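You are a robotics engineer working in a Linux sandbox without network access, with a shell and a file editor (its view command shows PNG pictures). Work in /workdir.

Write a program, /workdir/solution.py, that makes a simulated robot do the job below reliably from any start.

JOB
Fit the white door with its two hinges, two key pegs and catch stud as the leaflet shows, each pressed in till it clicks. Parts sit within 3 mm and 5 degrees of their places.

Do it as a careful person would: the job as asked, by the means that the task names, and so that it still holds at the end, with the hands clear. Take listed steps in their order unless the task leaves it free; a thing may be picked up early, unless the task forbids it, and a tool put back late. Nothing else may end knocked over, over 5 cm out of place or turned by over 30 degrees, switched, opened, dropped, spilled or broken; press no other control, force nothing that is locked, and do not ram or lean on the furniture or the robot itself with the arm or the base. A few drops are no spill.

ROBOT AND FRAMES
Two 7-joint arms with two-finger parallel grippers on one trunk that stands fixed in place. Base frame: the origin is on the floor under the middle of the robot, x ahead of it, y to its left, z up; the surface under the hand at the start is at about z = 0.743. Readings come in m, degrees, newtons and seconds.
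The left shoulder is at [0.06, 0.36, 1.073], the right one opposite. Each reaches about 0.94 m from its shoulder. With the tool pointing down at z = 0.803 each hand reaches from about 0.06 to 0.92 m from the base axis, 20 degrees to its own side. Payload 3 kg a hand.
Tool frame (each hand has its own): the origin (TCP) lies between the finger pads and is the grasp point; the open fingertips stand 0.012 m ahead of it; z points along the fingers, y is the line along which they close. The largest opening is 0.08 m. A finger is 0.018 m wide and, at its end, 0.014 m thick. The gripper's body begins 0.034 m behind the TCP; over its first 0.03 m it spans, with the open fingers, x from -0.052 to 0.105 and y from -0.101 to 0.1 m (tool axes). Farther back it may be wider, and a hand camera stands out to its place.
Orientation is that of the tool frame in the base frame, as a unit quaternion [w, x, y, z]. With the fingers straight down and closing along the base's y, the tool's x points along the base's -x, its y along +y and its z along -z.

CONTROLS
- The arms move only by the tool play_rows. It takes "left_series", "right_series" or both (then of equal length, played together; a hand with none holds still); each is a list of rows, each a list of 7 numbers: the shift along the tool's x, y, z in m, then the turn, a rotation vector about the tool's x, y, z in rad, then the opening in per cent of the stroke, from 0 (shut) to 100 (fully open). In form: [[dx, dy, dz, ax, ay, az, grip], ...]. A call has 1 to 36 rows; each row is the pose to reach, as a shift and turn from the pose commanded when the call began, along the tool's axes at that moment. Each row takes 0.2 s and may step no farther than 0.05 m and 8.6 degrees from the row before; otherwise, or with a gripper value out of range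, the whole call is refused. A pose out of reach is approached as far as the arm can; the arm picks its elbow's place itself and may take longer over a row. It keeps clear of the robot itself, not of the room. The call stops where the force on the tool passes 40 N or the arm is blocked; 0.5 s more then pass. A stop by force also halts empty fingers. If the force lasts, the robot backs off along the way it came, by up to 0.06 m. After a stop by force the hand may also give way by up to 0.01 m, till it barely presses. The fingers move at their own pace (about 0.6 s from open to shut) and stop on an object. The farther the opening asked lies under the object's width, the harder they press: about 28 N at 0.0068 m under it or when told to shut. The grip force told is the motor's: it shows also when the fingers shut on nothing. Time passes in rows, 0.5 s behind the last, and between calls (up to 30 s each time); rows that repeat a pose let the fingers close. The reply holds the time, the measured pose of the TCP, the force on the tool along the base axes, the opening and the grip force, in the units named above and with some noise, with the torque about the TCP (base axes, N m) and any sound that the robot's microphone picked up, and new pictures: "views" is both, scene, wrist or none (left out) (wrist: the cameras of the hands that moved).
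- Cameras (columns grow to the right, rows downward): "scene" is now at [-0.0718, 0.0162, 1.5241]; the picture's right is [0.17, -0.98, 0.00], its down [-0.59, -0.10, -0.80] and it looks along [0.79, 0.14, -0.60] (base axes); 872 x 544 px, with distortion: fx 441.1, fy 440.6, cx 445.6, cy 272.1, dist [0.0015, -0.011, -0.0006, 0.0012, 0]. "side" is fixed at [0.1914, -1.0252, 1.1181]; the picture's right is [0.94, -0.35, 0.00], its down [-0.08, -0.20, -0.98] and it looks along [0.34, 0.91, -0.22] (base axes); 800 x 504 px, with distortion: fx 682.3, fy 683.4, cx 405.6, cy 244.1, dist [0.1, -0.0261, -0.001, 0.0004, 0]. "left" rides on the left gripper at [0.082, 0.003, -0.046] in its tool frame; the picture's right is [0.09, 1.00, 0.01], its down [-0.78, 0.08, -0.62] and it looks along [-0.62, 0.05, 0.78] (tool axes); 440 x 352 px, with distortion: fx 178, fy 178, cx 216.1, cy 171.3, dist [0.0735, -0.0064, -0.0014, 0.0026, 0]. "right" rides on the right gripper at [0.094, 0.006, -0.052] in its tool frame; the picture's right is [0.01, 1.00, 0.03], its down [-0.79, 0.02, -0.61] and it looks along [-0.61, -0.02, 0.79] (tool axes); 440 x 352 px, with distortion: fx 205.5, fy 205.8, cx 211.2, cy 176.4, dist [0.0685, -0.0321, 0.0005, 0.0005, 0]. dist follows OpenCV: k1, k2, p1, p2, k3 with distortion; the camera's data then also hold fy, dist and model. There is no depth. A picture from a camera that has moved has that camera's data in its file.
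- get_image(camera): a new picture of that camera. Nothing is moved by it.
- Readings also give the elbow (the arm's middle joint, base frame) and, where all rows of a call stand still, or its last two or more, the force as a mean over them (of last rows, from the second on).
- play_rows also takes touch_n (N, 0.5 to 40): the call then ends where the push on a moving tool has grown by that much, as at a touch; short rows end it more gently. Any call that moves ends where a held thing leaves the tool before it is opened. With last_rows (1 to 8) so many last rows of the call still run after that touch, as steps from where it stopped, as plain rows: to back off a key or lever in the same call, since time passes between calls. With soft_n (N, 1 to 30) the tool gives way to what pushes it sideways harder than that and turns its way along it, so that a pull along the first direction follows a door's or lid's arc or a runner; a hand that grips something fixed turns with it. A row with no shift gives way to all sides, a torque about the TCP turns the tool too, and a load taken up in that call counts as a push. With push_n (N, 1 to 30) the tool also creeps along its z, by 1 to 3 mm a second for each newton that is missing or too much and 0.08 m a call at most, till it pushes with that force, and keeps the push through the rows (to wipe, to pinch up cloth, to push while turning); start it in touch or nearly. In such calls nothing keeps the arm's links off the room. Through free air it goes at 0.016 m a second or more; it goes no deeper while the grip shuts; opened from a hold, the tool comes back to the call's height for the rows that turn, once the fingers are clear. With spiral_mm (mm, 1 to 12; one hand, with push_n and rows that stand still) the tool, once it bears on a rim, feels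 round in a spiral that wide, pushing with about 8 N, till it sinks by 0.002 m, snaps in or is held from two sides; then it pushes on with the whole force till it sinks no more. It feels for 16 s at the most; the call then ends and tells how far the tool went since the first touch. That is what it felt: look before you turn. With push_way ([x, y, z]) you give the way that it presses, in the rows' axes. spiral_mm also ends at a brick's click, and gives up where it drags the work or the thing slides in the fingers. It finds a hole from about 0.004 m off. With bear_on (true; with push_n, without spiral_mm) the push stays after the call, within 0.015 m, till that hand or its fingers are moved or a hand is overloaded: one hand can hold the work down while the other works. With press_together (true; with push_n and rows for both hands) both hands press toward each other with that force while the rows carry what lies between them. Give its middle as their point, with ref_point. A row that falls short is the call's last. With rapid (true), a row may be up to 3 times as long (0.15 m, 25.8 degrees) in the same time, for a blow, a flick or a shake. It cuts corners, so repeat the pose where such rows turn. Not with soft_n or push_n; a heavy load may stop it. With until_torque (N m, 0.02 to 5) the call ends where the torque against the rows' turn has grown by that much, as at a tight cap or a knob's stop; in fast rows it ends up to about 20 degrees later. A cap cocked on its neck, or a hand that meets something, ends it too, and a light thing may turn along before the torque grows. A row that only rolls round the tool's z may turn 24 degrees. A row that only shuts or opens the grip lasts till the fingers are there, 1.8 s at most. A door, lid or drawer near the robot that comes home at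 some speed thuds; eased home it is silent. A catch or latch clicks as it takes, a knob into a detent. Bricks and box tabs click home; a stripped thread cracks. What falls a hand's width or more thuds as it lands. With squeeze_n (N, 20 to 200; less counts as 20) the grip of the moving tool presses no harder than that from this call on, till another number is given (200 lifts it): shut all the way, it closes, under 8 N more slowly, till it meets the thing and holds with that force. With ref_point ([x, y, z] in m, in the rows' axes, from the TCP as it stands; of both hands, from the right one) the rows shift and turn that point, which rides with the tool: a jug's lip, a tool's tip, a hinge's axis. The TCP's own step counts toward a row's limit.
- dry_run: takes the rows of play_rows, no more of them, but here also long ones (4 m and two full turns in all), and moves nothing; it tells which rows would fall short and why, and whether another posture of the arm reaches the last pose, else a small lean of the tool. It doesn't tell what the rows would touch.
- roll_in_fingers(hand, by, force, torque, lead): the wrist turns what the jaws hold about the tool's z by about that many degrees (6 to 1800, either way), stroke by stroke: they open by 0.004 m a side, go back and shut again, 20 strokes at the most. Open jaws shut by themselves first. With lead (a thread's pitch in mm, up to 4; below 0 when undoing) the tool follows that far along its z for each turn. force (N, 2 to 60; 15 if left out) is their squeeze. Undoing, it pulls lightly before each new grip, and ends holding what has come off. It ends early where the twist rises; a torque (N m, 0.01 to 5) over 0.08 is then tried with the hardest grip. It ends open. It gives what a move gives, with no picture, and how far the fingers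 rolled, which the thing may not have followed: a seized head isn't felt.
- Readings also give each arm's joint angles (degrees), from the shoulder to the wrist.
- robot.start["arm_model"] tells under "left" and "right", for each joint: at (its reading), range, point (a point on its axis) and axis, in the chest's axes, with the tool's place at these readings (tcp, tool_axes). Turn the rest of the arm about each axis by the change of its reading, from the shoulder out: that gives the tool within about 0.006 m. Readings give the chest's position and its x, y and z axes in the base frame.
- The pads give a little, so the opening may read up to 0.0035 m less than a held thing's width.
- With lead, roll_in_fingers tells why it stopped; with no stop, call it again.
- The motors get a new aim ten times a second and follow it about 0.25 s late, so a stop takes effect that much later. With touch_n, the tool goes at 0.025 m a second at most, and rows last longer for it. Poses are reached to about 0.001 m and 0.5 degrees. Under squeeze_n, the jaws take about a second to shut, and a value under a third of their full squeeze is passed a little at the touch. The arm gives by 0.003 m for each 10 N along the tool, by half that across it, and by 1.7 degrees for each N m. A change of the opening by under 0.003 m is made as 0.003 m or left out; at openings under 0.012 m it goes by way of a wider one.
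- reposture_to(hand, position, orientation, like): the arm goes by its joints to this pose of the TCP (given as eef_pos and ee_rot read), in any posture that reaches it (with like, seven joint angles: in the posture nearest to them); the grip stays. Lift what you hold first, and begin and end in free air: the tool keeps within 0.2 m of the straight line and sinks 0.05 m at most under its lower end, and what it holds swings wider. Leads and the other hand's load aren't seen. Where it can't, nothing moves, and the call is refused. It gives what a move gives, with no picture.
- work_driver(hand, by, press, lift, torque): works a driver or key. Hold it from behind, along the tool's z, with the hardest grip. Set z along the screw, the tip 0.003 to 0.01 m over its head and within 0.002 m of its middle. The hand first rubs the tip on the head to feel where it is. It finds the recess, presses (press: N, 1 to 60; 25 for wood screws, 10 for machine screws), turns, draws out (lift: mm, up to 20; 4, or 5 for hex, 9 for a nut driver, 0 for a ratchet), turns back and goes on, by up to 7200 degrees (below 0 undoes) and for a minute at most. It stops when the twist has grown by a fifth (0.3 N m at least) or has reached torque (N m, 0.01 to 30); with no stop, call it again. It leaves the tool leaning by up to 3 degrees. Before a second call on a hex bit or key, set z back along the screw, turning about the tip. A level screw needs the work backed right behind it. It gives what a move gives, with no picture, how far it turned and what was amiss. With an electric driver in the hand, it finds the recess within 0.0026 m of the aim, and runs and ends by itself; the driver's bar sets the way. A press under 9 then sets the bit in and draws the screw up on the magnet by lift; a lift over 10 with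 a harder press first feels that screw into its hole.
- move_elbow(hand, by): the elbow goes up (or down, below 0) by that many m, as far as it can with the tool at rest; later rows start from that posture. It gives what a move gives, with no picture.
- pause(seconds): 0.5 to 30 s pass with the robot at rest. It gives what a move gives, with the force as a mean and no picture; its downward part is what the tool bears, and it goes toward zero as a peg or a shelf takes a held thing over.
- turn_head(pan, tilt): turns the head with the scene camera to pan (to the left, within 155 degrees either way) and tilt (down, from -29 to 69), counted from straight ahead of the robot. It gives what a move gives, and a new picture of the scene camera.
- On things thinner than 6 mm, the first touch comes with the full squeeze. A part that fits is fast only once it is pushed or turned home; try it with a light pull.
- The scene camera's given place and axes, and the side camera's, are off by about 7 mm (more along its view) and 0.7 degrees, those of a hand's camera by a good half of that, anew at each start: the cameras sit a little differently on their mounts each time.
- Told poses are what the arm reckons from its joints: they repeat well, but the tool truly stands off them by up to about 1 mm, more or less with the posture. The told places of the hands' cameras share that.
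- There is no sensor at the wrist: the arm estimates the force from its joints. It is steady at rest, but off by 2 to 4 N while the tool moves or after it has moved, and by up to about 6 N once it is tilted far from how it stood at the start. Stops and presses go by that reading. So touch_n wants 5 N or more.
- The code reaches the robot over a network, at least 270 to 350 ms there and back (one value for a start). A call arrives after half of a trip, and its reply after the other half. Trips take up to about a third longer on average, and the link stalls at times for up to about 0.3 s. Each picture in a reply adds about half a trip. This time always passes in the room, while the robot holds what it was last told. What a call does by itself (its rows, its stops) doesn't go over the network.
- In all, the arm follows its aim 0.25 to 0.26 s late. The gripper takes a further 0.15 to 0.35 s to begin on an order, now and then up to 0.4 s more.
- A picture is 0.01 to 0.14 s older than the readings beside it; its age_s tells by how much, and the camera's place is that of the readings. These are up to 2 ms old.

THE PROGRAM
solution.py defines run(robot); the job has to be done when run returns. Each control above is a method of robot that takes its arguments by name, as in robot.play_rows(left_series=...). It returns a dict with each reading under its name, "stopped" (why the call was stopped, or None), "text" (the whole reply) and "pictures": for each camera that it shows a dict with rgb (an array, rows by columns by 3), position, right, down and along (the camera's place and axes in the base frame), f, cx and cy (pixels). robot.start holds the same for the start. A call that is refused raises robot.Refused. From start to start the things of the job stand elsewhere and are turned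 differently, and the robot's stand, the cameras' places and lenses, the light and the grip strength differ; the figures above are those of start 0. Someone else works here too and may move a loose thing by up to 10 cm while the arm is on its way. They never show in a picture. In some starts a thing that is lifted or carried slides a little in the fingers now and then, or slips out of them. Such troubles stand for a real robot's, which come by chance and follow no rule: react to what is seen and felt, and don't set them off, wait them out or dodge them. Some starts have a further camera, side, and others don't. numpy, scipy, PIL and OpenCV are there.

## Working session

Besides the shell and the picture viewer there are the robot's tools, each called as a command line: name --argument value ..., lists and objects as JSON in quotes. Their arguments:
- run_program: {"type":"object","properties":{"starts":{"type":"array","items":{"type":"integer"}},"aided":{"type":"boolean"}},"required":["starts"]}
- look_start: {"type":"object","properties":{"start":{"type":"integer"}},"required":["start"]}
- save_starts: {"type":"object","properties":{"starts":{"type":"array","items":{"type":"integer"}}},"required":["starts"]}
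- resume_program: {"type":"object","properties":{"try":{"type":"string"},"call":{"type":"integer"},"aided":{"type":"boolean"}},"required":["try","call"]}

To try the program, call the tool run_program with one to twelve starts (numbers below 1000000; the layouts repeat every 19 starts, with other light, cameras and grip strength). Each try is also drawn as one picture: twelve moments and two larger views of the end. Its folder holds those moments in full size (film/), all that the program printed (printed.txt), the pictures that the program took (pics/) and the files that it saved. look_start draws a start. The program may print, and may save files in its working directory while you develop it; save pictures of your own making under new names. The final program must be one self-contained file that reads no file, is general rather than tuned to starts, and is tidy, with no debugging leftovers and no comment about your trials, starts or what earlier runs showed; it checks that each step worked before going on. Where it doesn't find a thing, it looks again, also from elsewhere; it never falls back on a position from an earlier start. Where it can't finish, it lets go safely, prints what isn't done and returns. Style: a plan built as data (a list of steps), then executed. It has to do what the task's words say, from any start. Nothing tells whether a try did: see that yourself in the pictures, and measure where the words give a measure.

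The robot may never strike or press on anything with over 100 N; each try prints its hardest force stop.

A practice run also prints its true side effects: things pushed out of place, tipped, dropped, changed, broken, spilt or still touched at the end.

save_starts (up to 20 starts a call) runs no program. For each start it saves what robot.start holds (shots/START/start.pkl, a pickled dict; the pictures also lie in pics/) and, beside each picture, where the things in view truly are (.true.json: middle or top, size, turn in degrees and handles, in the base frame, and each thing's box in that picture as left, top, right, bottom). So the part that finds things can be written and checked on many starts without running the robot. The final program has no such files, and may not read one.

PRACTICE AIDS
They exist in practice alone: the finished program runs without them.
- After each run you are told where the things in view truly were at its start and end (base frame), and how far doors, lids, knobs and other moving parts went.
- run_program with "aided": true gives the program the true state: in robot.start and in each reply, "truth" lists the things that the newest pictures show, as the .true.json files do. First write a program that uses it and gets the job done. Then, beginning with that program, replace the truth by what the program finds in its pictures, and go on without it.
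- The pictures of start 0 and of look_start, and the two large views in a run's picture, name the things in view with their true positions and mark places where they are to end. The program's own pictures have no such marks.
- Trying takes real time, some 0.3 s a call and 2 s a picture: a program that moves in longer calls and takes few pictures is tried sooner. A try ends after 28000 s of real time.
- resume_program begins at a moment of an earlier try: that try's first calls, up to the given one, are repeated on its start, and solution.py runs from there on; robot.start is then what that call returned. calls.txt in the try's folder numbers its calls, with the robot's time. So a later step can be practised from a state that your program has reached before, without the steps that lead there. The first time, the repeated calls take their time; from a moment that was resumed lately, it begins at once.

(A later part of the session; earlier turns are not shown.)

```bash
cd /workdir; cat src/c_arm.py src/d_view.py
```

```text
# ---------------------------------------------------------------- the arms

STROKE = 0.08
FINGERTIP = 12 * MM
PAD_MIDDLE = 3 * MM
FLOOR_GAP = 1.3 * MM
SNUG = 0.4 * MM
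HOVER = 0.045
TOUCH = 7
HAND_BODY = [Box.spanning((-21, 21), (-102, 102), (-50, -34)),
             Box.spanning((-31, 31), (-104, 104), (-145, -50)),
             Box.spanning((-52, -25), (-17, 17), (-85, -47))]
HAND_CAMERA = [Box.spanning((-12, 12), (-13, 13), (-12, 12)).moved(shift(0.0935, 0, -0.0675) @ turn(Y, -35)),
               Box.spanning((0, 60), (-6, 6), (-5, 5)).moved(shift(0.03, 0, -0.095) @ turn(Y, -22))]
HAND_SKIN = np.vstack([box.skin(0.016) for box in HAND_BODY + HAND_CAMERA])
HAND_SKIN = HAND_SKIN[np.min([box.distance(HAND_SKIN) for box in HAND_BODY], axis=0) > -MM]
DOWN = np.diag([-1.0, 1.0, -1.0, 1.0])
EASY_POSTURE = (15.0, 30.0, 0.0, 100.0, 0.0, 50.0, -45.0)
SWIVELS = (0.0, -30.0, 30.0, -60.0, 60.0)


def finger_boxes(opening):
    inner = opening / MM / 2
    return [box for s in (-1, 1) for box in (
        Box.spanning((-9, 9), (s * inner, s * (inner + 14)), (-7, 12)),
        Box.spanning((-10.5, 10.5), (s * (inner + 4), s * (inner + 20)), (-17, -7)),
        Box.spanning((-10.5, 10.5), (s * (inner + 2), s * (inner + 27)), (-34, -17)))]


FINGER_SKINS = [np.vstack([box.skin(0.011 if k else 0.005) for k, box in enumerate(finger)])
                for finger in (finger_boxes(0)[:3], finger_boxes(0)[3:])]


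def attitude(yaw, tilt=0.0, lean=0.0):
    """Fingers down, turned by yaw; tilt swings them away from the camera, lean sideways."""
    return turn(Z, yaw) @ turn(X, lean) @ turn(Y, -tilt) @ DOWN


def from_above(pose):
    return [shift(z=HOVER) @ pose, pose]


@dataclass(eq=False)
class Reach:
    """Tool poses to go through: freely to the first, then in straight lines, with the fingers so far open."""
    cost: float
    way: list
    opening: float
    note: object = None
    posture: np.ndarray = None


class Arm:
    """One arm: its kinematics, what it may bump into, and its moves, in the bench frame."""

    def __init__(self, cell, name):
        self.cell, self.name = cell, name
        start = cell.robot.start
        model = start['arm_model'][name]
        self.at, self.limits = np.array(model['at']), np.array(model['range']).T
        self.points, self.axes = np.array(model['point']), np.array(model['axis'])
        self.axes /= length(self.axes)[:, None]
        self.spin = np.array([np.cross(np.eye(3), axis) for axis in self.axes])
        self.chest = shift(*start['chest position'])
        self.chest[:3, :3] = np.transpose(start['chest axes'])
        self.tool = shift(*model['tcp'])
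        self.tool[:3, :3] = Rotation.from_matrix(np.transpose(model['tool_axes'])).as_matrix()
        self.side = 1 if name == 'left' else -1
        self.bench = np.eye(4)
        self.lens_fix = np.eye(4)
        self.opening = STROKE
        self.load = None
        self.white = None
        picture = start['pictures'].get(name) or cell.robot.get_image(camera=name)['pictures'][name]
        self.told_lens = inverse(self.pose) @ told_camera(picture)
        self.home = self.joints

    # readings

    def reading(self, key):
        return self.cell.state[f'{self.name}_{key}']

    @property
    def pose(self):
        pose = shift(*self.reading('eef_pos'))
        pose[:3, :3] = Rotation.from_quat(np.roll(self.reading('ee_rot'), -1)).as_matrix()
        return inverse(self.bench) @ pose

    @property
    def joints(self):
        return np.array(self.reading('joint angles'))

    @property
    def force(self):
        return self.bench[:3, :3].T @ self.reading('ft_force')

    @property
    def lens(self):
        return self.told_lens @ self.lens_fix

    @property
    def other(self):
        return self.cell.arms['right' if self.name == 'left' else 'left']

    @property
    def shoulder(self):
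        return apply(inverse(self.bench) @ self.chest, self.points[0])

    # kinematics

    def chain(self, joints):
        """For each posture the tool's pose, and a point and the axis of each joint."""
        angles = np.radians(np.atleast_2d(joints) - self.at)[..., None, None]
        turns = np.eye(3) + np.sin(angles) * self.spin + (1 - np.cos(angles)) * (self.spin @ self.spin)
        root = inverse(self.bench) @ self.chest
        count = len(angles)
        rotation, offset = np.tile(root[:3, :3], (count, 1, 1)), np.tile(root[:3, 3], (count, 1))
        points, axes = np.empty((2, count, 7, 3))
        for j in range(7):
            points[:, j], axes[:, j] = rotation @ self.points[j] + offset, rotation @ self.axes[j]
            rotation = rotation @ turns[:, j]
            offset = points[:, j] - rotation @ self.points[j]
        poses = np.tile(np.eye(4), (count, 1, 1))
        poses[:, :3, :3], poses[:, :3, 3] = rotation, offset
        return poses @ self.tool, points, axes

    def solve(self, goals, joints, rounds=12, swivel=None):
        """Postures for the goals and how far they keep from the joints' ends (below 0: no solution)."""
        joints = np.array(joints, float)
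        low, high = self.limits[0] + 4, self.limits[1] - 4
        low[3] = 29
        for k in range(rounds + 1):
            poses, points, axes = self.chain(joints)
            miss = np.hstack([goals[:, :3, 3] - poses[:, :3, 3], 0.3 * rotvec(
                goals[:, :3, :3] @ poses[:, :3, :3].transpose(0, 2, 1))])
            if k == rounds:
                break
            miss *= np.minimum(1, 0.15 / (length(miss) + 1e-9))[:, None]
            rates = np.concatenate([np.cross(axes, poses[:, None, :3, 3] - points), 0.3 * axes], 2)
            pull = np.zeros_like(joints)
            if swivel is not None and k < rounds - 4:
                pull[:, 2] = np.clip(0.5 * np.radians(swivel - joints[:, 2]), -0.3, 0.3)
                miss -= np.einsum('njk,nj->nk', rates, pull)
            gram = rates.transpose(0, 2, 1) @ rates + 2e-4 * np.eye(6)
            step = pull + (rates @ np.linalg.solve(gram, miss[..., None]))[..., 0]
            joints += np.degrees(step * np.minimum(1, 0.6 / (np.abs(step).max(1) + 1e-9))[:, None])
            if swivel is not None:
                middle = self.limits[:, 6].mean()
                joints[:, 6] = (joints[:, 6] - middle + 180) % 360 + middle - 180
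            joints[:, :6] = np.clip(joints[:, :6], low[:6], high[:6])
        room = np.minimum(joints - low, high - joints).min(1)
        return joints, np.where(length(miss) < MM, room - 1, -1)

    # collisions

    def links(self, joints):
        """Spheres that cover the arm's links: centres (n, k, 3) and radii."""
        poses, p, a = self.chain(joints)
        back = -poses[:, :3, 2]
        inward = -self.side * a[:, 5]
        bend = p[:, 5] + self.side * 0.384 * a[:, 4]
        spheres = [(p[:, 1] + s * (p[:, 2] - p[:, 1]), 0.07) for s in (0.4, 0.6, 0.8)]
        spheres += [(p[:, 3] + s * a[:, 3], 0.068) for s in (-0.055, 0, 0.055)]
        spheres += [(bend + s * (p[:, 5] - bend), 0.065) for s in (0.2, 0.4)]
        spheres += [(bend + s * (p[:, 5] - bend) + out * inward, 0.052)
                    for s, out in ((0.55, 0.05), (0.7, 0.075), (0.85, 0.08), (1, 0.08), (1, 0.03), (1, -0.005))]
        spheres += [(poses[:, :3, 3] + s * back, 0.052) for s in (0.14, 0.19, 0.245)]
        spheres += [((poses[:, :3, 3] + 0.207 * back + p[:, 5]) / 2, 0.055)]
        return np.stack([c for c, _ in spheres], 1), np.array([r for _, r in spheres]), poses

    def bulk(self, joints):
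        """The links' spheres with coarse ones for the hand."""
        centres, radii, poses = self.links(joints)
        hand = [[0, y, -0.075] for y in (-0.07, -0.025, 0.025, 0.07)] + [[0, y, -0.01] for y in (-0.04, 0, 0.04)]
        hand = apply(poses, np.vstack([hand, HAND_CAMERA[0].pose[:3, 3]]))
        return np.concatenate([centres, hand], 1), np.r_[radii, [0.055] * 4, [0.028] * 4]

    def screens(self, margin):
        return [box.grown(margin).moved(self.pose) for box in HAND_BODY + finger_boxes(self.reading('width'))]

    @staticmethod
    def hand_room(poses, openings, boxes):
        """Clearance of the fingers and of the hand's body at each pose."""
        spread = poses[:, None, :3, 1] * np.reshape(openings, (-1, 1, 1)) / 2
        fingers = [clearance(apply(poses, skin) + side * spread, boxes) for side, skin in zip((-1, 1), FINGER_SKINS)]
        return np.minimum(*fingers), clearance(apply(poses, HAND_SKIN), boxes, cap=0.03)

    def link_room(self, joints, boxes):
        """Clearance of the links from the boxes and of the whole arm from the other one."""
        centres, radii = self.bulk(joints)
        others, other_radii = self.other.bulk(self.other.joints if self.other.load else self.other.home)
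        apart = (length(centres[:, :, None] - others[0]) - radii[:, None] - other_radii).min((1, 2))
        return np.minimum(clearance(centres[:, :-8], boxes, radii[:-8]), apart - 0.015)

    def rate(self, reaches, boxes, margin):
        """Those of the reaches that are feasible, each with its best posture and with its awkwardness added."""
        ways = np.array([reach.way for reach in reaches])
        wrists = ways[..., :3, 3] - 0.207 * ways[..., :3, 2]
        chosen = np.flatnonzero((length(wrists - self.shoulder).max(1) < 0.81) & (wrists[..., 2].min(1) > 0.07))
        if not len(chosen):
            return []
        openings = np.repeat([reaches[k].opening for k in chosen], ways.shape[1])
        fingers, body = (room.reshape(len(chosen), -1).min(1)
                         for room in self.hand_room(ways[chosen].reshape(-1, 4, 4), openings, boxes))
        clear = (fingers >= margin) & (body >= max(margin, 0.004))
        chosen, cramped = chosen[clear], 60 * np.maximum(0, 0.02 - body[clear])
        if not len(chosen):
            return []
        swivels, ways = np.tile(SWIVELS, len(chosen)), np.repeat(ways[chosen], len(SWIVELS), axis=0)
        postures, room = self.solve(ways[:, 0], np.tile(EASY_POSTURE, (len(ways), 1)), 32, swivels)
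        joints, free = postures, self.link_room(postures, boxes)
        for k in range(1, ways.shape[1]):
            joints, more = self.solve(ways[:, k], joints, 8)
            room, free = np.minimum(room, more), np.minimum(free, self.link_room(joints, boxes))
        costs = 0.05 * np.maximum(0, 25 - room) + 40 * np.maximum(0, 0.045 - free) + 0.006 * np.abs(swivels)
        costs = np.where((room < 0) | (free < 0.012), np.inf, costs).reshape(len(chosen), -1) + cramped[:, None]
        return [replace(reaches[k], cost=reaches[k].cost + row.min(), posture=some[row.argmin()])
                for k, row, some in zip(chosen, costs, postures.reshape(len(chosen), -1, 7)) if row.min() < np.inf]

    def feasible(self, reaches, boxes, margin, enough=None):
        """The feasible reaches, the best first; all of them, or so many as are enough."""
        reaches, found = sorted(reaches, key=lambda reach: reach.cost), []
        for first in range(0, len(reaches), 120):
            if len(found) == enough and reaches[first].cost + 0.5 > found[-1].cost:
                break
            found += self.rate(reaches[first:first + 120], boxes, margin)
            found = sorted(found, key=lambda reach: reach.cost)[:enough]
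        return found

    def choose(self, reaches, boxes, margin):
        """The best of the reaches from the present posture."""
        found = self.feasible(reaches, boxes, margin, 5)
        if not found:
            raise Trouble(f'the {self.name} hand cannot get there')
        return min(found, key=self.effort)

    def effort(self, reach):
        return reach.cost + 0.003 * length(reach.posture - self.joints)

    def way_is_free(self, stops, boxes, growth):
        """Whether the joints can go straight from posture to posture, keeping a load near its line.

        Where there is little room at the way's ends, it has to grow by `growth` of the distance from them.
        """
        legs = [np.linspace(a, b, int(np.abs(b - a).max() / 2) + 3) for a, b in zip(stops, stops[1:])]
        joints = np.vstack(legs)
        poses = self.chain(joints)[0]
        track = poses[:, :3, 3]
        gone = np.r_[0, np.cumsum(length(np.diff(track, axis=0)))]

        def enough(room, wanted, growth):
            near_ends = np.minimum(room[0] + growth * gone, room[-1] + growth * (gone[-1] - gone))
            return (room >= np.minimum(wanted, near_ends - 0.003)).all()

        if self.load:
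            for leg in np.split(track, np.cumsum([len(leg) for leg in legs])[:-1]):
                if length(leg - np.linspace(leg[0], leg[-1], len(leg))).max() > 0.04:
                    return False
            if not enough(clearance(apply(poses, self.load.skin()), boxes), 0.025, growth):
                return False
        return (enough(self.link_room(joints, boxes), 0.015, 0)
                and all(enough(room, 0.018, growth) for room in self.hand_room(poses, self.reading('width'), boxes)))

    def route(self, end, boxes):
        """Postures that lead to the given one through free air, as low as may be."""
        start = self.joints
        if self.way_is_free([start, end], boxes, 0.1):
            return [end]
        first, last = self.chain([start, end])[0][:, :3, 3]
        for growth, height, back in itertools.product((0.1, 0), (0, 0.03, 0.06, 0.1, 0.16, 0.26), (0, 0.06, 0.14)):
            for shares in ([0.5], [0.15, 0.5, 0.85], [0, 0.25, 0.5, 0.75, 1]):
                between = start + np.outer(shares, end - start)
                poses = self.chain(between)[0]
                poses[:, :3, 3] = first + np.outer(shares, last - first) + (-back, -0.6 * back * (self.side > 0), height)
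                if self.load:
                    poses[:, 0, 3] = np.maximum(poses[:, 0, 3], TABLE_FRONT + 0.08)
                vias, room = self.solve(poses, between, 16)
                if room.min() >= 0 and self.way_is_free([start, *vias, end], boxes, growth):
                    return [*vias, end]
        raise Trouble(f'there is no free way for the {self.name} arm')

    # moves

    def travel(self, posture):
        """Goes through free air to the posture; the other arm, if it is idle, makes room first."""
        if not self.other.load and posture is not self.home:
            self.other.park()
        for joints in self.route(posture, self.cell.obstacles()):
            pose = self.bench @ self.chain(joints)[0][0]
            self.cell.call('reposture_to', hand=self.name, position=pose[:3, 3].tolist(), like=joints.tolist(),
                           orientation=np.roll(Rotation.from_matrix(pose[:3, :3]).as_quat(), 1).tolist())
            if gap(self.bench @ self.pose, pose)[0] > 0.01:
                raise Trouble(f'the {self.name} arm did not get through: {self.cell.state["stopped"]}')

    def park(self):
        if np.abs(self.joints - self.home).max() > 10:
            self.travel(self.home)

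    def move(self, goal=None, opening=None, pace=0.02, wait=0, **options):
        """Goes straight to the goal by at most `pace` a row, then waits for so many rows."""
        if opening is not None:
            self.opening = float(np.clip(opening, 0, STROKE))
        step = np.eye(4) if goal is None else inverse(self.pose) @ goal
        whole = np.r_[step[:3, 3], rotvec(step)]
        count = min(36 - wait, int(max(length(whole[:3]) / pace, length(whole[3:]) / 0.1)) + 1)
        rows = [[*(whole * min(1, (k + 1) / count)).tolist(), 100 * self.opening / STROKE]
                for k in range(count + wait)]
        return self.cell.call('play_rows', **{f'{self.name}_series': rows}, **options)

    def shut(self, width):
        """Shuts the fingers on a thing of that width, in small steps till they bear on it."""
        steps = [*np.arange(self.opening - 0.0035, width - 0.004, -0.0035), 0, 0, 0]
        self.opening = 0.0
        self.cell.call('play_rows', **{f'{self.name}_series': [[0] * 6 + [100 * s / STROKE] for s in steps]})

    def push(self, force, rows, slant=0.25, **options):
        """Pushes down with that force; the slant makes up for how the arm gives, away from its shoulder."""
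        inward = (self.shoulder - self.pose[:3, 3]) * (1, 1, 0)
        way = self.pose[:3, :3].T @ (slant * inward / length(inward) - Z)
        self.move(wait=rows - 1, push_n=force, push_way=(way / length(way)).tolist(), **options)

    def lower(self, goal, early, beyond):
        """Feels its way down to the goal, slowly from `early` above it to `beyond` it; tells whether it touched."""
        if self.pose[2, 3] > goal[2, 3] + early:
            if self.move(shift(z=early) @ goal, pace=0.004, touch_n=TOUCH)['stopped']:
                return True
        return bool(self.move(shift(z=-beyond) @ goal, pace=MM, touch_n=TOUCH - 1)['stopped'])

    def snap(self, margin=0.0015):
        picture = self.move(wait=1, views='wrist')['pictures'][self.name]
        screens = self.screens(margin) + self.other.screens(0.005) + [box.moved(self.other.pose) for box in HAND_CAMERA]
        return View(picture, inverse(self.bench) @ told_camera(picture) @ self.lens_fix, screens)

    def look(self, target, distance, yaw=0.0, tilt=0.0, offset=10.0):
        """Takes a picture of the target, from as near to the wished attitude as is feasible.

        The target shows `offset` degrees above the picture's middle, away from the fingers.
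        """
        reaches = []
        aim = self.lens[:3, :3] @ turn(X, offset)[:3, 2]
        for more, swing, tip, lean in itertools.product((1, 1.2, 1.5), range(-180, 180, 15),
                                                        (-15, 0, 12, 25, 40), (-25, 0, 25)):
            pose = shift(*target) @ attitude(yaw + swing, tilt + tip, lean) @ shift(
                *-(self.lens[:3, 3] + aim * distance * more))
            cost = abs(swing) / 20 + abs(tip) / 12 + abs(lean) / 15 + 6 * (more - 1)
            reaches.append(Reach(cost, [pose], self.reading('width')))
        eyes = np.array([apply(reach.way[0], self.lens[:3, 3]) for reach in reaches])
        for box in self.cell.obstacles():
            if box.distance(target) > 0.025:
                for k in np.flatnonzero(box.grown(0.008).hides(target, eyes)):
                    reaches[k].cost += 5
        self.travel(self.choose(reaches, self.cell.obstacles(), 0.02).posture)
        return self.snap()

# ---------------------------------------------------------------- pictures

def told_camera(picture):
    pose = shift(*picture['position'])
    axes = np.transpose([picture['right'], picture['down'], picture['along']])
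    pose[:3, :3] = Rotation.from_matrix(axes).as_matrix()
    return pose


def sample(image, pixels, border=cv2.BORDER_REPLICATE):
    grid = np.asarray(pixels, np.float32)
    flat = grid.reshape(-1, grid.shape[-2], 2)
    return cv2.remap(image, flat, None, cv2.INTER_LINEAR, borderMode=border).reshape(grid.shape[:-1] + image.shape[2:])


class View:
    """A picture with its camera's pose and the boxes of the robot that may hide things in it."""

    def __init__(self, picture, pose, screens=()):
        self.picture, self.pose, self.screens = picture, pose, screens
        self.rgb = np.asarray(picture['rgb'], np.float32)
        self.grey = self.rgb.mean(2)
        self.size = np.array(self.grey.shape[::-1])
        self.focus = np.array([picture['f'], picture.get('fy', picture['f'])])
        self.centre = np.array([picture['cx'], picture['cy']])
        self.dist = np.array(picture.get('dist', np.zeros(5)), float)

    @property
    def eye(self):
        return self.pose[:3, 3]

    def project(self, points):
        local = (np.asarray(points) - self.eye) @ self.pose[:3, :3]
        flat = local[..., :2] / np.maximum(local[..., 2:], 1e-3)
        x, y = flat[..., 0], flat[..., 1]
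        k1, k2, p1, p2, k3 = self.dist
        r2 = x * x + y * y
        near = r2 < 3.3
        r2 = r2 * near
        gain = 1 + r2 * (k1 + r2 * (k2 + r2 * k3)) + 2 * near * (p1 * y + p2 * x)
        return np.stack([x * gain + p2 * r2, y * gain + p1 * r2], -1) * self.focus + self.centre

    def rays(self, pixels):
        flat = ((np.asarray(pixels, float) - self.centre) / self.focus).reshape(-1, 1, 2)
        flat = cv2.undistortPoints(flat, np.eye(3), self.dist).reshape(np.shape(pixels))
        return flat @ self.pose[:3, :2].T + self.pose[:3, 2]

    def on_level(self, pixels, z):
        rays = self.rays(pixels)
        return self.eye + rays * ((z - self.eye[2]) / np.minimum(rays[..., 2:], -1e-3))

    def shows(self, points, boxes=()):
        """Which points are in the picture and not behind the robot or the boxes."""
        pixels = self.project(points)
        seen = ((pixels > 3) & (pixels < self.size - 4)).all(-1)
        for box in (*self.screens, *boxes):
            seen &= ~box.hides(self.eye, points)
        return seen


def level_grid(xs, ys, z, cell):
    x, y = np.meshgrid(np.arange(*xs, cell), np.arange(*ys, cell), indexing='ij')
    return np.stack([x, y, np.full_like(x, z)], -1)


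# ---------------------------------------------------------------- finding the door

def spot_door(view, height):
    """The door's rough pose in the view's frame and how well it matches, for a table at that height."""
    cell = 0.004
    grid = level_grid((0.2, 1.3), (-0.8, 0.8), height + DOOR_TOP, cell)
    white = np.sqrt(sample(view.rgb.min(2), view.project(grid)))
    patch = level_grid((-0.22, 0.221), (-0.28, 0.281), 0, cell)

    def detail(image):
        return cv2.GaussianBlur(image, (0, 0), 1) - cv2.GaussianBlur(image, (0, 0), 4)

    seen, best = detail(white), (-1, None)
    for yaw, scale in itertools.product(range(-36, 37, 2), (0.98, 1.02)):
        local = apply(turn(Z, -yaw), patch) * scale
        drawing = (DOOR.distance(local + MM * Z) < 0).astype(np.float32)
        for x, y, bore in HOLES:
            drawing[length(local[..., :2] - (x, y)) < bore / 2] = 0
        match = cv2.matchTemplate(seen, detail(drawing), cv2.TM_CCOEFF_NORMED)
        i, j = np.unravel_index(match.argmax(), match.shape)
        if match[i, j] > best[0]:
            middle = grid[i, j] - patch[0, 0]
            best = match[i, j], shift(*middle[:2], height) @ turn(Z, yaw)
    return best


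def hole_rim(hole, grow=0.0, count=24):
    angles = np.linspace(0, 2 * np.pi, count, endpoint=False)
    ring = np.stack([np.cos(angles), np.sin(angles), 0 * angles], 1)
    return np.array([hole[0], hole[1], DOOR_TOP]) + ring * (hole[2] / 2 + grow)


def find_holes(view, slack):
    """The door's open holes in the view, as pairs of bench point and pixel."""
    cell = MM
    grid = level_grid((-0.16, 0.16), (-0.24, 0.24), DOOR_TOP, cell)
    flat = sample(view.grey, view.project(grid))
    dark = 1 - flat / np.maximum(cv2.morphologyEx(flat, cv2.MORPH_CLOSE, np.ones((45, 45))), 1)
    shown = [hole for hole in HOLES if view.shows(hole_rim(hole, 0.005)).all()]
    if len(shown) < 2:
        return []
    pattern = np.zeros_like(dark)
    for x, y, bore in shown:
        out = length(grid[..., :2] - (x, y)) - bore / 2
        for zone, sign in (((out < 0) & (out > -0.006), 1), ((out > 0) & (out < 0.004), -1)):
            pattern[zone] += sign / zone.sum()
    pad = int(slack / cell)
    match = cv2.matchTemplate(np.pad(dark, pad), pattern, cv2.TM_CCORR)
    offset = (np.array(np.unravel_index(match.argmax(), match.shape)) - pad) * cell
    pairs = []
    for hole in shown:
        centre = hole_centre(view, hole + np.r_[offset, 0])
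        if centre is not None:
            pairs.append((np.r_[hole[:2], DOOR_TOP], view.project(np.r_[centre, DOOR_TOP])))
    return pairs


def hole_centre(view, hole):
    """Where on the door's top the view shows the middle of a hole that is expected near there."""
    hole, bore = np.array(hole), hole[2]
    for reach in (0.004, 0.003, 0.0025):
        steps = np.linspace(-reach, reach, 33)
        spokes = np.stack([hole_rim(hole, max(s, -hole[2] / 2)) for s in steps], 1)
        shades = sample(view.grey, view.project(spokes))
        inner, outer = shades.min(1), np.median(shades.max(1))
        if np.median(inner) > 0.72 * outer:
            return None
        level = (outer + np.minimum(shades[:, 5], np.median(inner) * 1.3))[:, None] / 2
        past = (shades > level) & (np.arange(33) > shades.argmin(1)[:, None].clip(0, 16))
        k = past.argmax(1).clip(1, 32)
        rows = np.arange(len(k))
        share = ((level[:, 0] - shades[rows, k - 1]) / (shades[rows, k] - shades[rows, k - 1] + 1e-6)).clip(0, 1)
        rim = (spokes[rows, k - 1] + share[:, None] * (spokes[rows, k] - spokes[rows, k - 1]))[:, :2]
        fit = least_squares(lambda h: (length(rim - h[:2] * MM) - h[2] * MM / 2) / MM, hole / MM,
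                            loss='cauchy', f_scale=0.4)
        hole = fit.x * MM
    round_enough = np.quantile(np.abs(fit.fun), 0.85) < 0.6 and abs(hole[2] - bore) < 0.0015 + 0.05 * bore
    return hole[:2] if round_enough else None


def calibrate(views, bench, trust=(4, 0.5), height_doubt=30):
    """Fits the bench's pose and the error of the camera's mounting to the holes in the views.

    Returns both poses, the number of holes used and their misfit in pixels.
    """
    told, before = [told_camera(view.picture) for view in views], [view.pose for view in views]
    values = np.zeros(10)

    def place(values):
        frame, fix = bench @ nudge([*values[:3], 0, 0, values[3]]), nudge(values[4:])
        for view, camera in zip(views, told):
            view.pose = inverse(frame) @ camera @ fix
        return frame, fix

    def misfit(values):
        place(values)
        errors = [(view.project([p for p, _ in pairs]) - [q for _, q in pairs]).ravel() / 0.3
                  for view, pairs in zip(views, found) if pairs]
        return np.concatenate([*errors, values[:4] / (30, 30, height_doubt, 30), values[4:] / np.repeat(trust, 3)])

    for slack in (0.03, 0.006):
        place(values)
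        found = [find_holes(view, slack) for view in views]
        values = least_squares(misfit, values, loss='soft_l1', f_scale=2).x
    errors = misfit(values)[:-10] * 0.3
    for view, was in zip(views, before):
        view.screens = [box.moved(view.pose @ inverse(was)) for box in view.screens]
    return *place(values), len(errors) // 2, np.quantile(np.abs(errors), 0.8) if len(errors) else np.inf
```

```bash
cd /workdir; cat src/e_find.py src/f_cell.py
```

```text
# ---------------------------------------------------------------- finding the fittings

LEAST_SCORE = 0.2
CLEAR_SCORE = 0.45
ON_FLOOR = (10, 10, 0, 0, 0, 25)
ANY_WAY = (10, 10, 3, 5, 5, 25)


def ramp(values, zero, one):
    return np.clip((values - zero) / (one - zero), 0, 1)


def door_white(views):
    """The colour that the door has in these views, scaled to a green of one."""
    points = level_grid((-0.11, 0.11), (-0.19, 0.19), DOOR_TOP, 0.01).reshape(-1, 3)
    colours = np.vstack([sample(view.rgb, view.project(points))[view.shows(points)] for view in views])
    colours = colours[colours.max(1) <= max(240, np.quantile(colours.max(1), 0.1))]
    return np.median((colours + 1) / (colours[:, 1:2] + 1), axis=0)


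def read_cues(view, white, covers):
    """Tells for each pixel whether bare table or door is expected there, and how much it looks like a fitting."""
    size = tuple(int(n) for n in view.size)
    pixels = np.stack(np.meshgrid(np.arange(0.5, size[0], 2), np.arange(0.5, size[1], 2)), -1)
    low, high = view.on_level(pixels, 0), view.on_level(pixels, DOOR_TOP)
    door = DOOR.distance(high - 0.005 * Z) < -0.002
    for x, y, bore in HOLES:
        door &= length(high[..., :2] - (x, y)) > bore / 2 + 0.002
    table = ((low[..., 0] > TABLE_FRONT + 0.004) & (low[..., 0] < 0.4) & (np.abs(low[..., 1] + 0.1) < 0.595)
             & ~DOOR.grown(0.002).hides(view.eye, low))
    ground = np.where(door[..., None], high, low)
    bare = view.shows(ground, [box.grown(0.002) for box in (*JIG, *covers)])
    on_rail = np.any([rail.distance(view.on_level(pixels, DOOR_TOP - 0.003)) < 0 for rail in RAILS], axis=0)
    plain = np.any([ndimage.binary_erosion(zone & bare, iterations=k, border_value=1)
                    for zone, k in ((table, 1), (door & on_rail, 2), (door & ~on_rail, 2))], axis=0)
    door, table, plain = (cv2.resize((zone & bare).astype(np.uint8), size, interpolation=cv2.INTER_NEAREST) > 0
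                          for zone in (door, table, plain))
    colour = cv2.GaussianBlur(view.rgb, (0, 0), 0.6) / white.astype(np.float32) + 6
    red, tone = np.log(colour[..., 0] / colour[..., 1]), np.ones(door.shape, np.float32)
    grey = np.zeros_like(tone)
    for zone in (door, table):
        if zone.sum() > 200:
            level = np.where(zone, colour[..., 1] / np.median(colour[zone, 1]), 1)
            small = np.clip(100 * level[::4, ::4], 0, 255).astype(np.uint8)
            nearest = ndimage.distance_transform_edt(~zone[::4, ::4], return_distances=False, return_indices=True)
            small = cv2.medianBlur(np.where(zone[::4, ::4], small, cv2.medianBlur(small, 21)[tuple(nearest)]), 25)
            tone[zone] = (100 * level / np.maximum(cv2.resize(small, size), 1))[zone]
    if table.sum() > 200:
        grey = table * ramp(red / min(np.median(red[table]), -0.15), 0.65, 0.25)
    wood, dark = ramp(red, 0.06, 0.22), ramp(tone, 0.75, 0.45)
    view.known, view.plain = (door | table).astype(np.float32), plain.astype(np.float32)
    view.cues = {PEG: wood, STUD: np.maximum(dark, grey * ramp(tone, 1.0, 0.8)) * (1 - wood)}
    view.edges = edge_field(view.rgb)


def doubled(vectors):
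    """Vectors in a picture with their angles doubled, so that opposite ones are alike."""
    x, y = vectors[..., 0], vectors[..., 1]
    return np.stack([x * x - y * y, 2 * x * y], -1)


def edge_field(rgb):
    """For each pixel the doubled normal of the edge there, about 1 long for a crisp one of any contrast."""
    red, green, blue = np.log(rgb + 15).transpose(2, 0, 1)
    slopes = np.array([[ndimage.gaussian_filter(shade, blur, order=order) for order in ((0, 1), (1, 0))]
                       for shade, blur in (((red + green + blue) / 3, 0.7), (1.7 * (red - green), 1.1))]).transpose(0, 2, 3, 1)
    power = cv2.GaussianBlur((slopes ** 2).sum((0, 3)), (0, 0), 2.2)
    return cv2.GaussianBlur(doubled(slopes).sum(0), (0, 0), 1) / (power + np.median(power) + 4e-4)[..., None]


def creases(view, pose):
    """Points on the edges of a hinge that face the view (in its frame), with their normals in the picture."""
    eye = apply(inverse(pose), view.eye)
    points, along = np.hsplit(HINGE_EDGES[~np.any([box.hides(eye, HINGE_EDGES[:, :3]) for box in HINGE_CORE], 0)], 2)
    along = view.project(apply(pose, points + MM * along)) - view.project(apply(pose, points))
    keep = length(along) > 0.4 * MM * view.focus[0] / length(points - eye)
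    return points[keep], (along[:, ::-1] * (1, -1))[keep] / length(along[keep])[:, None]


def outline(view, kind, pose, count=270):
    """Points on the part's outline in the view (in the part's frame), with their outward normals in the picture."""
    corners = np.split(view.project(apply(pose, kind.points)), np.cumsum([len(p) for p in kind.pieces])[:-1])
    starts, ends, normals, owners, planes = [], [], [], [], []
    for k, (piece, pixels) in enumerate(zip(kind.pieces, corners)):
        hull = cv2.convexHull(pixels.astype(np.float32), returnPoints=False).ravel()
        sides = pixels[np.roll(hull, -1)] - pixels[hull]
        starts.append(piece[hull])
        ends.append(piece[np.roll(hull, -1)])
        normals.append(sides[:, ::-1] * (1, -1))
        owners.append(np.full(len(hull), k))
        outward = normals[-1] / (length(sides)[:, None] + 1e-9)
        planes.append((k, outward, (outward * pixels[hull]).sum(1)))
    starts, ends, normals, owners = (np.concatenate(x) for x in (starts, ends, normals, owners))
    run = np.cumsum(length(normals))
    marks = np.linspace(0, run[-1], count, endpoint=False)
    side = np.searchsorted(run, marks, side='right')
    share = 1 - (run[side] - marks) / length(normals[side])
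    points = starts[side] + share[:, None] * (ends[side] - starts[side])
    pixels, keep = view.project(apply(pose, points)), np.ones(len(points), bool)
    for k, outward, offsets in planes:
        keep &= (owners[side] == k) | ((pixels @ outward.T - offsets).max(1) > 0.15)
    return points[keep], (normals[side] / length(normals[side])[:, None])[keep]


def trace(view, kind, pose, covers, reach, by_colour):
    """Seeks the part's true outline across the expected one.

    Returns the outline's points and normals, where each was found, how clear its edge is and how well its colours fit.
    """
    points, normals = creases(view, pose) if kind is HINGE else outline(view, kind, pose)
    toward = view.eye - apply(pose, kind.middle)
    seen = view.shows(apply(pose, points) + 0.02 * toward, covers)
    points, normals = points[seen], normals[seen]
    if len(points) < 8:
        return None
    reach = max(reach * view.focus[0] / length(toward), 1.5)
    steps = 0.5 * np.arange(-int(2 * reach) - 6, int(2 * reach) + 7)
    lines = view.project(apply(pose, points))[:, None] + steps[:, None] * normals[:, None]
    if kind is HINGE:
        edge = (sample(view.edges, lines) * doubled(normals)[:, None]).sum(-1) * (0.6 + 1.2 * sample(view.plain, lines))
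        merit, likeness = np.tanh(edge / 2), np.tanh(edge)
    else:
        along = normals[:, None, ::-1] * (1, -1)
        colours = np.log(np.mean([sample(view.rgb, lines + k * along) for k in (-1, 0, 1)], axis=0) + 60)
        edge = length(ndimage.gaussian_filter1d(colours, 1.2, axis=1, order=1)) / 0.03
        cue = (sample(view.cues[kind].astype(np.float32), lines) - 0.5) * sample(view.known, lines)
        likeness = ndimage.correlate1d(cue, [1] * 6 + [0] + [-1] * 6, axis=1, mode='nearest') / 6
        merit = np.tanh(edge / 3) * (1 + 0.6 * likeness) + by_colour * likeness
    merit *= np.exp(-0.5 * (steps / reach) ** 2) * (np.abs(steps) <= reach)
    rows, k = np.arange(len(points)), merit.argmax(1).clip(2, len(steps) - 3)
    k += np.stack([edge[rows, k + n] for n in (-1, 0, 1)]).argmax(0) - 1
    before, peak, after = (edge[rows, k + n] for n in (-1, 0, 1))
    finer = np.clip((after - before) / (2 * np.maximum(2 * peak - before - after, 1e-6)), -1, 1)
    found = lines[rows, k] + 0.5 * finer[:, None] * normals
    return points, normals, found, np.tanh(peak).clip(0), likeness[:, len(steps) // 2], seen.mean()


def fit_part(views, part, covers, freedom, frame=None, reaches=(6, 4, 2.5, 1.5)):
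    """Moves the part till its outline matches the views.

    `freedom` tells how far (mm, degrees) it may go along and about the axes of `frame`.
    """
    frame = shift(*part.middle) if frame is None else frame
    freedom, local = np.array(freedom, float), inverse(frame) @ part.pose
    free, values = np.flatnonzero(freedom), np.zeros(6)

    def misfit(values):
        pose = frame @ nudge(values) @ local
        return np.concatenate([((view.project(apply(pose, t[0])) - t[2]) * t[1]).sum(1) for view, t in traces])

    for reach in reaches:
        pose = frame @ nudge(values) @ local
        traces = [(view, trace(view, part.kind, pose, covers, reach * MM, 0.2 * max(reach - 2, 0))) for view in views]
        traces = [(view, t) for view, t in traces if t]
        if not traces:
            return Part(part.kind, part.pose, part.rest, 0.0)
        clear = np.concatenate([t[3] for _, t in traces])
        errors = misfit(values)
        slopes = np.stack([(misfit(values + 0.1 * np.eye(6)[k]) - errors) / 0.1 for k in free], 1)
        change, prior = np.zeros(len(free)), 1 / freedom[free] ** 2
        for scale in (1, 0.6, 0.4, 0.3):
            weights = clear / (1 + ((errors + slopes @ change) / (scale * reach)) ** 2)
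            change = -np.linalg.solve((slopes.T * weights) @ slopes + np.diag(prior),
                                      (slopes.T * weights) @ errors + prior * values[free])
        values[free] += change
    scores = (clear * np.exp(-0.5 * (misfit(values) / 0.6) ** 2) + np.concatenate([t[4] for _, t in traces])) / 2
    score = scores.mean()
    if part.kind is HINGE:
        on_cup = np.concatenate([t[0][:, 2] < 0.028 for _, t in traces])
        score = 1.4 * np.sqrt(np.prod([max(0, scores[zone].sum()) / (zone.sum() + 1) for zone in (on_cup, ~on_cup)]))
    amount = min(1.0, sum(t[5] for _, t in traces) / 0.6)
    return Part(part.kind, frame @ nudge(values) @ local, part.rest, amount * score)


def likely_places(views, kind, xs, ys, count):
    """The resting parts that best explain the colours seen within these bounds."""
    cell, pad = 0.002, 0.06
    grid = level_grid((xs[0] - pad, xs[1] + pad), (ys[0] - pad, ys[1] + pad), 0, cell)
    grid[DOOR.distance(grid + MM * Z) < 0, 2] = (PANEL_TOP + DOOR_TOP) / 2
    places = []
    for rest, pose in enumerate(kind.rests):
        standing = abs(pose[2, 2]) > 0.9
        total, weight = 0, 0.7
        for height in (0.1, 0.5, 0.8) if standing else (0.55,):
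            points = grid + height * apply(pose, kind.points)[:, 2].max() * Z
            for view in views:
                pixels = view.project(points)
                known = sample(view.known, pixels, cv2.BORDER_CONSTANT)
                total, weight = total + known * sample(view.cues[kind].astype(np.float32), pixels), weight + known
        yaws, matches = range(0, 360, 360 if standing else 10), []
        for yaw in yaws:
            shape = np.zeros((61, 61), np.uint8)
            for piece in kind.pieces:
                corners = (apply(turn(Z, yaw) @ pose, piece)[:, 1::-1] + pad) / cell
                cv2.fillConvexPoly(shape, cv2.convexHull((16 * corners).astype(np.int32)), 1, shift=4)
            ring = cv2.dilate(shape, np.ones((7, 7))) - shape
            stencil = (shape / shape.sum() - 0.7 * ring / ring.sum()).astype(np.float32)
            matches.append(cv2.matchTemplate(total / weight, stencil, cv2.TM_CCORR))
        best, best_yaw = np.max(matches, axis=0), np.argmax(matches, axis=0)
        peaks = np.argwhere((best == ndimage.maximum_filter(best, 9)) & (best > 0.15))
        for i, j in sorted(peaks, key=lambda ij: -best[tuple(ij)])[:count]:
            x, y = grid[i, j, :2] + pad
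            flips = (0,) if standing else (0, 180)
            places += [Part(kind, kind.resting(x, y, yaws[best_yaw[i, j]] + flip, rest), rest) for flip in flips]
    return places


def edge_volume(views, grid, heights, ways):
    """For each way, height and point of the grid, how well an edge along that way there agrees with the views."""
    volume = np.zeros((len(heights), *grid.shape[:2], len(ways) + 1), np.float32)
    for view in views:
        flat = (np.stack(np.meshgrid(*map(np.arange, view.size)), -1) - view.centre) / view.focus
        spins = [doubled(way[:2] - flat * way[2]) for way in ways @ view.pose[:3, :3]]
        votes = [np.tanh(-1.5 * (view.edges * spin).sum(-1) / (length(spin) + 0.05)) for spin in spins]
        votes = (np.stack([*votes, view.plain], -1) * view.plain[..., None]).astype(np.float32)
        near = np.nonzero(length(grid - view.eye) < 0.42)
        for layer, height in zip(volume, heights):
            pixels = view.project(grid[near] + height * Z).round().astype(int)
            inside = ((pixels >= 0) & (pixels < view.size)).all(-1)
            layer[near[0][inside], near[1][inside]] += votes[pixels[inside, 1], pixels[inside, 0]]
    return [volume[..., k] / (volume[..., -1] + 0.5) for k in range(len(ways))]


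def likely_hinges(views, xs, ys, count):
    """The resting hinges that best explain the edges seen within these bounds."""
    cell, pad = 0.003, 20
    grid = level_grid(*(np.add(bounds, (-pad * cell, pad * cell)) for bounds in (xs, ys)), 0, cell)
    ways = np.array([Z, *(turn(Z, yaw)[:3, 0] for yaw in np.arange(0, 180, 22.5))])
    volume = edge_volume(views, grid, np.arange(0, DOOR_TOP + HINGE.tall + 2 * cell, cell), ways)
    spots, yaws, places = grid[pad:-pad, pad:-pad], range(0, 360, 6), []
    outside = (np.abs(spots[..., :2]) - DOOR.half[:2]).max(-1)
    floors = [(0, outside > 0), (0.006, abs(outside) < 0.04), (PANEL_TOP, outside < 0.03), (DOOR_TOP, outside < 0.01)]
    for rest, pose in enumerate(HINGE.rests):
        eyes = apply(inverse(pose), [(x, y, 0.25) for x, y in circle(0.12)[1::6]])
        hidden = np.any([[box.hides(eye, HINGE_EDGES[:, :3]) for eye in eyes] for box in HINGE_CORE], 0).mean(0)
        edges, peaks = HINGE_EDGES[hidden < 0.6][::2], []
        for floor, zone in floors:
            if not zone.any():
                continue
            rows, columns = ndimage.find_objects(zone.astype(int))[0]
            matches = []
            for yaw in yaws:
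                placed = shift(z=floor) @ turn(Z, yaw) @ pose
                nearness = np.abs(edges[:, 3:] @ placed[:3, :3].T @ ways.T)
                cells = np.c_[nearness.argmax(1), (apply(placed, edges[:, :3]) / cell).round().astype(int) + (pad, pad, 0)]
                cells = cells[nearness.max(1) > 0.85]
                matches.append(sum(volume[way][k, i:, j:][rows, columns] for way, i, j, k in cells) / len(cells))
            best, best_yaw = np.max(matches, axis=0) * zone[rows, columns], np.argmax(matches, axis=0)
            peaks += [(best[i, j], *spots[rows, columns][i, j, :2], yaws[best_yaw[i, j]])
                      for i, j in np.argwhere((best == ndimage.maximum_filter(best, 9)) & (best > 0.1))]
        places += [Part(HINGE, HINGE.resting(*peak[1:], rest), rest) for peak in sorted(peaks)[-3 * count:]]
    return places


def overlap(a, b):
    """Whether two parts would have to share their room."""
    cores = [np.vstack([apply(box.pose, np.outer((-0.6, 0, 0.6), Z * box.half)) for box in part.boxes()])
             for part in (a, b)]
    return min(clearance(cores[0][None], b.boxes())[0], clearance(cores[1][None], a.boxes())[0]) < -MM


def find_parts(views, kinds, xs, ys, covers, count):
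    """The parts of these kinds that lie within the bounds, the clearest first."""
    fits = []
    for kind in kinds:
        for guess in likely_hinges(views, xs, ys, count) if kind is HINGE else likely_places(views, kind, xs, ys, count):
            near = sorted((view for view in views if view.shows(guess.middle)),
                          key=lambda view: length(view.eye - guess.middle))[:5]
            part = fit_part(near, guess, covers, ON_FLOOR, reaches=(6, 4, 2.5))
            if part.score > LEAST_SCORE / 2:
                part = fit_part(near, rested(part), covers, ON_FLOOR, reaches=(2.5, 1.5))
                leaning = fit_part(near, part, covers, ANY_WAY) if len(near) > 1 else part
                fits.append(leaning if leaning.score > part.score + 0.05 and strayed(part, leaning) > 0.004 else part)
    parts = []
    for part in sorted(fits, key=lambda part: -part.score):
        shaded = clearance(part.middle[None, None], [box for other in parts for box in other.boxes()])[0] < 0.012
        if part.score > (CLEAR_SCORE if shaded else LEAST_SCORE) and not any(overlap(part, other) for other in parts):
            parts.append(part)
    return parts


def find_leaflet(views):
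    """The pose of the middle of the leaflet's lower edge."""
    board = turn(Y, LEAFLET_LEAN)
    rim = [((0, y, 0), -Z) for y in np.linspace(-0.2, 0.2, 21)]
    rim += [((0, 0.21 * side, z), side * Y) for z in np.linspace(0.01, 0.2, 8) for side in (-1, 1)]
    points, outward = (np.array(x, float) for x in zip(*rim))
    whites = [np.log(view.rgb.min(2) + 30) for view in views]

    def merit(guesses, width):
        poses = np.array([shift(x, y) @ turn(Z, yaw) @ board for x, y, yaw in guesses])
        inside, outside = (apply(poses, points + s * width * outward) for s in (-1, 1))
        total = 0
        for view, white in zip(views, whites):
            seen = view.shows(apply(poses, points), [DOOR.grown(0.002)]) & ~DOOR.hides(view.eye, outside)
            step = sample(white, view.project(inside)) - sample(white, view.project(outside))
            total = total + (seen * np.clip(step, -0.5, 0.5)).sum(1)
        return total

    best = np.array([0.23, 0, 0])
    for counts, steps in (((11, 5, 6), (0.01, 0.04, 3)), ((2, 5, 2), (0.004, 0.008, 1)), ((2, 2, 2), (0.001, 0.003, 0.3))):
        guesses = best + np.array(list(itertools.product(*(range(-n, n + 1) for n in counts)))) * steps
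        best = guesses[merit(guesses, 0.002 + steps[0]).argmax()]
    return shift(*best[:2]) @ turn(Z, best[2])



# ---------------------------------------------------------------- the work cell

class Cell:
    """The robot's latest readings and what is known about the things on the bench."""

    def __init__(self, robot):
        self.robot, self.state = robot, robot.start
        self.arms = {name: Arm(self, name) for name in ('left', 'right')}
        self.leaflet = LEAFLET.grown(np.array([0.02, 0.15, 0])).moved(shift(0.16))
        self.unseen = [WORK_AREA]
        self.loose, self.fitted, self.mishaps = [], [], []
        self.seats = {}
        self.clicked = False

    def call(self, control, **arguments):
        try:
            self.state = getattr(self.robot, control)(**arguments)
        except self.robot.Refused as refusal:
            raise Trouble(f'{control} was refused: {refusal}') from refusal
        self.clicked |= bool(re.search(r'heard:.*(snap|click)', self.state['text']))
        return self.state

    def fixtures(self):
        return [TABLE, PANELS, *RAILS, *JIG, *ROOM, *self.covers()]

    def obstacles(self, without=None):
        parts = [box for part in self.loose + self.fitted if part is not without for box in part.boxes()]
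        return [TABLE, PANELS, *RAILS, *JIG, *ROOM, self.leaflet, *self.unseen, *parts]

    def covers(self):
        """What stays put and may hide a loose part."""
        return [self.leaflet, *(box for part in self.fitted for box in part.boxes())]

    def best_arm(self, reaches, part):
        """The arm and the reach that are best for working on the part."""
        found = [(arm, reach) for arm in self.arms.values()
                 for reach in arm.feasible(reaches, self.obstacles(part), SNUG, 5)]
        if not found:
            raise Trouble(f'neither hand gets at the {part.kind.name}')
        return min(found, key=lambda pair: pair[0].effort(pair[1]))

    def study(self, arm, view):
        read_cues(view, arm.white, self.covers())
        return view


def find_door(cell):
    """Takes the arms out of the head's view and finds the door roughly."""
    for arm in cell.arms.values():
        arm.move(shift(0.36, 0.35 * arm.side - 0.05, 1.1) @ DOWN, pace=0.04)
        arm.home = arm.joints
    pan = cell.state['head pan, tilt'][0]
    for swing, tilt in ((0, 42), (-15, 36), (15, 48)):
        picture = cell.call('turn_head', pan=pan + swing, tilt=tilt)['pictures']['scene']
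        view = View(picture, told_camera(picture))
        match, bench = spot_door(view, TABLE_HEIGHT)
        if match > 0.4:
            for arm in cell.arms.values():
                arm.bench = calibrate([view], bench, (7, 0.7), 8)[0]
            return
    raise Trouble('the door is not to be seen')


def measure_door(cell, name):
    """Measures the door, and how the camera sits, with one hand: by the holes and by a touch."""
    arm = cell.arms[name]
    sights = [(0, 0, 0.3, 0, -10), (-0.03, 0, 0.17, 0, -10), (0.03, 0.05, 0.22, -70, 0),
              (-0.03, 0, 0.17, -150, 0), (-0.02, 0, 0.18, 60, 0), (0.06, 0.07, 0.2, 0, 10)]
    views = []
    for swing in (0, 25):
        views += [arm.look(np.array([x, y * arm.side, DOOR_TOP]), distance, yaw * arm.side + swing, tilt)
                  for x, y, distance, yaw, tilt in sights]
        bench, _, count, misfit = calibrate(views, arm.bench)
        if count >= 20 and misfit < 0.5:
            break
    else:
        raise Trouble(f"the {name} camera does not make out the door's holes")
    arm.bench, arm.white = bench, door_white(views)
    arm.move(opening=0)
    spots = [shift(x, y * arm.side, DOOR_TOP + FINGERTIP) @ DOWN for x, y in ((-0.1, 0.06), (-0.1, 0.15))]
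    reach = arm.choose([Reach(k, from_above(spot), 0) for k, spot in enumerate(spots)], ROOM, 0)
    arm.travel(reach.posture)
    if not arm.lower(reach.way[1], 0.007, 0.007):
        raise Trouble('the door is not felt where it is seen')
    arm.move(wait=6, push_n=TOUCH)
    rise = arm.pose[2, 3] - reach.way[1][2, 3]
    arm.move(reach.way[0])
    arm.move(opening=STROKE)
    if abs(rise) < 0.005:
        arm.bench, arm.lens_fix = calibrate(views, bench @ shift(z=rise), height_doubt=0.15)[:2]
    if arm.other.white is None:
        arm.other.bench = arm.bench
    note('measured', name, count, misfit, rise, arm.bench[:3, 3])


def survey(cell):
    """Looks the whole bench over for the fittings that are still loose."""
    sights = [(-0.06, 0.06, 0, -15), (0.12, 0.08, 0, 0), (0, 0.3, -50, -15),
              (-0.08, 0.3, 0, -15), (0.1, 0.3, 0, -15), (0, 0.3, 50, -15)]
    views = {}
    for arm in cell.arms.values():
        arm.move(opening=STROKE)
        views[arm] = [arm.look(np.array([x, y * arm.side, 0]), 0.26, yaw * arm.side, tilt) for x, y, yaw, tilt in sights]
    every = [view for some in views.values() for view in some]
    cell.leaflet = LEAFLET.moved(find_leaflet(every))
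    for arm, some in views.items():
        for view in some:
            cell.study(arm, view)
    found = find_parts(every, list(COUNTS), (-0.21, 0.3), (-0.5, 0.5), cell.covers() + JIG + RAILS, 6)
    cell.loose = []
    for kind, count in COUNTS.items():
        missing = count - sum(part.kind is kind for part in cell.fitted)
        cell.loose += [part for part in found if part.kind is kind][:missing]
    cell.unseen = []
    note('views', views, cell)
    note('survey', found[:9])
```

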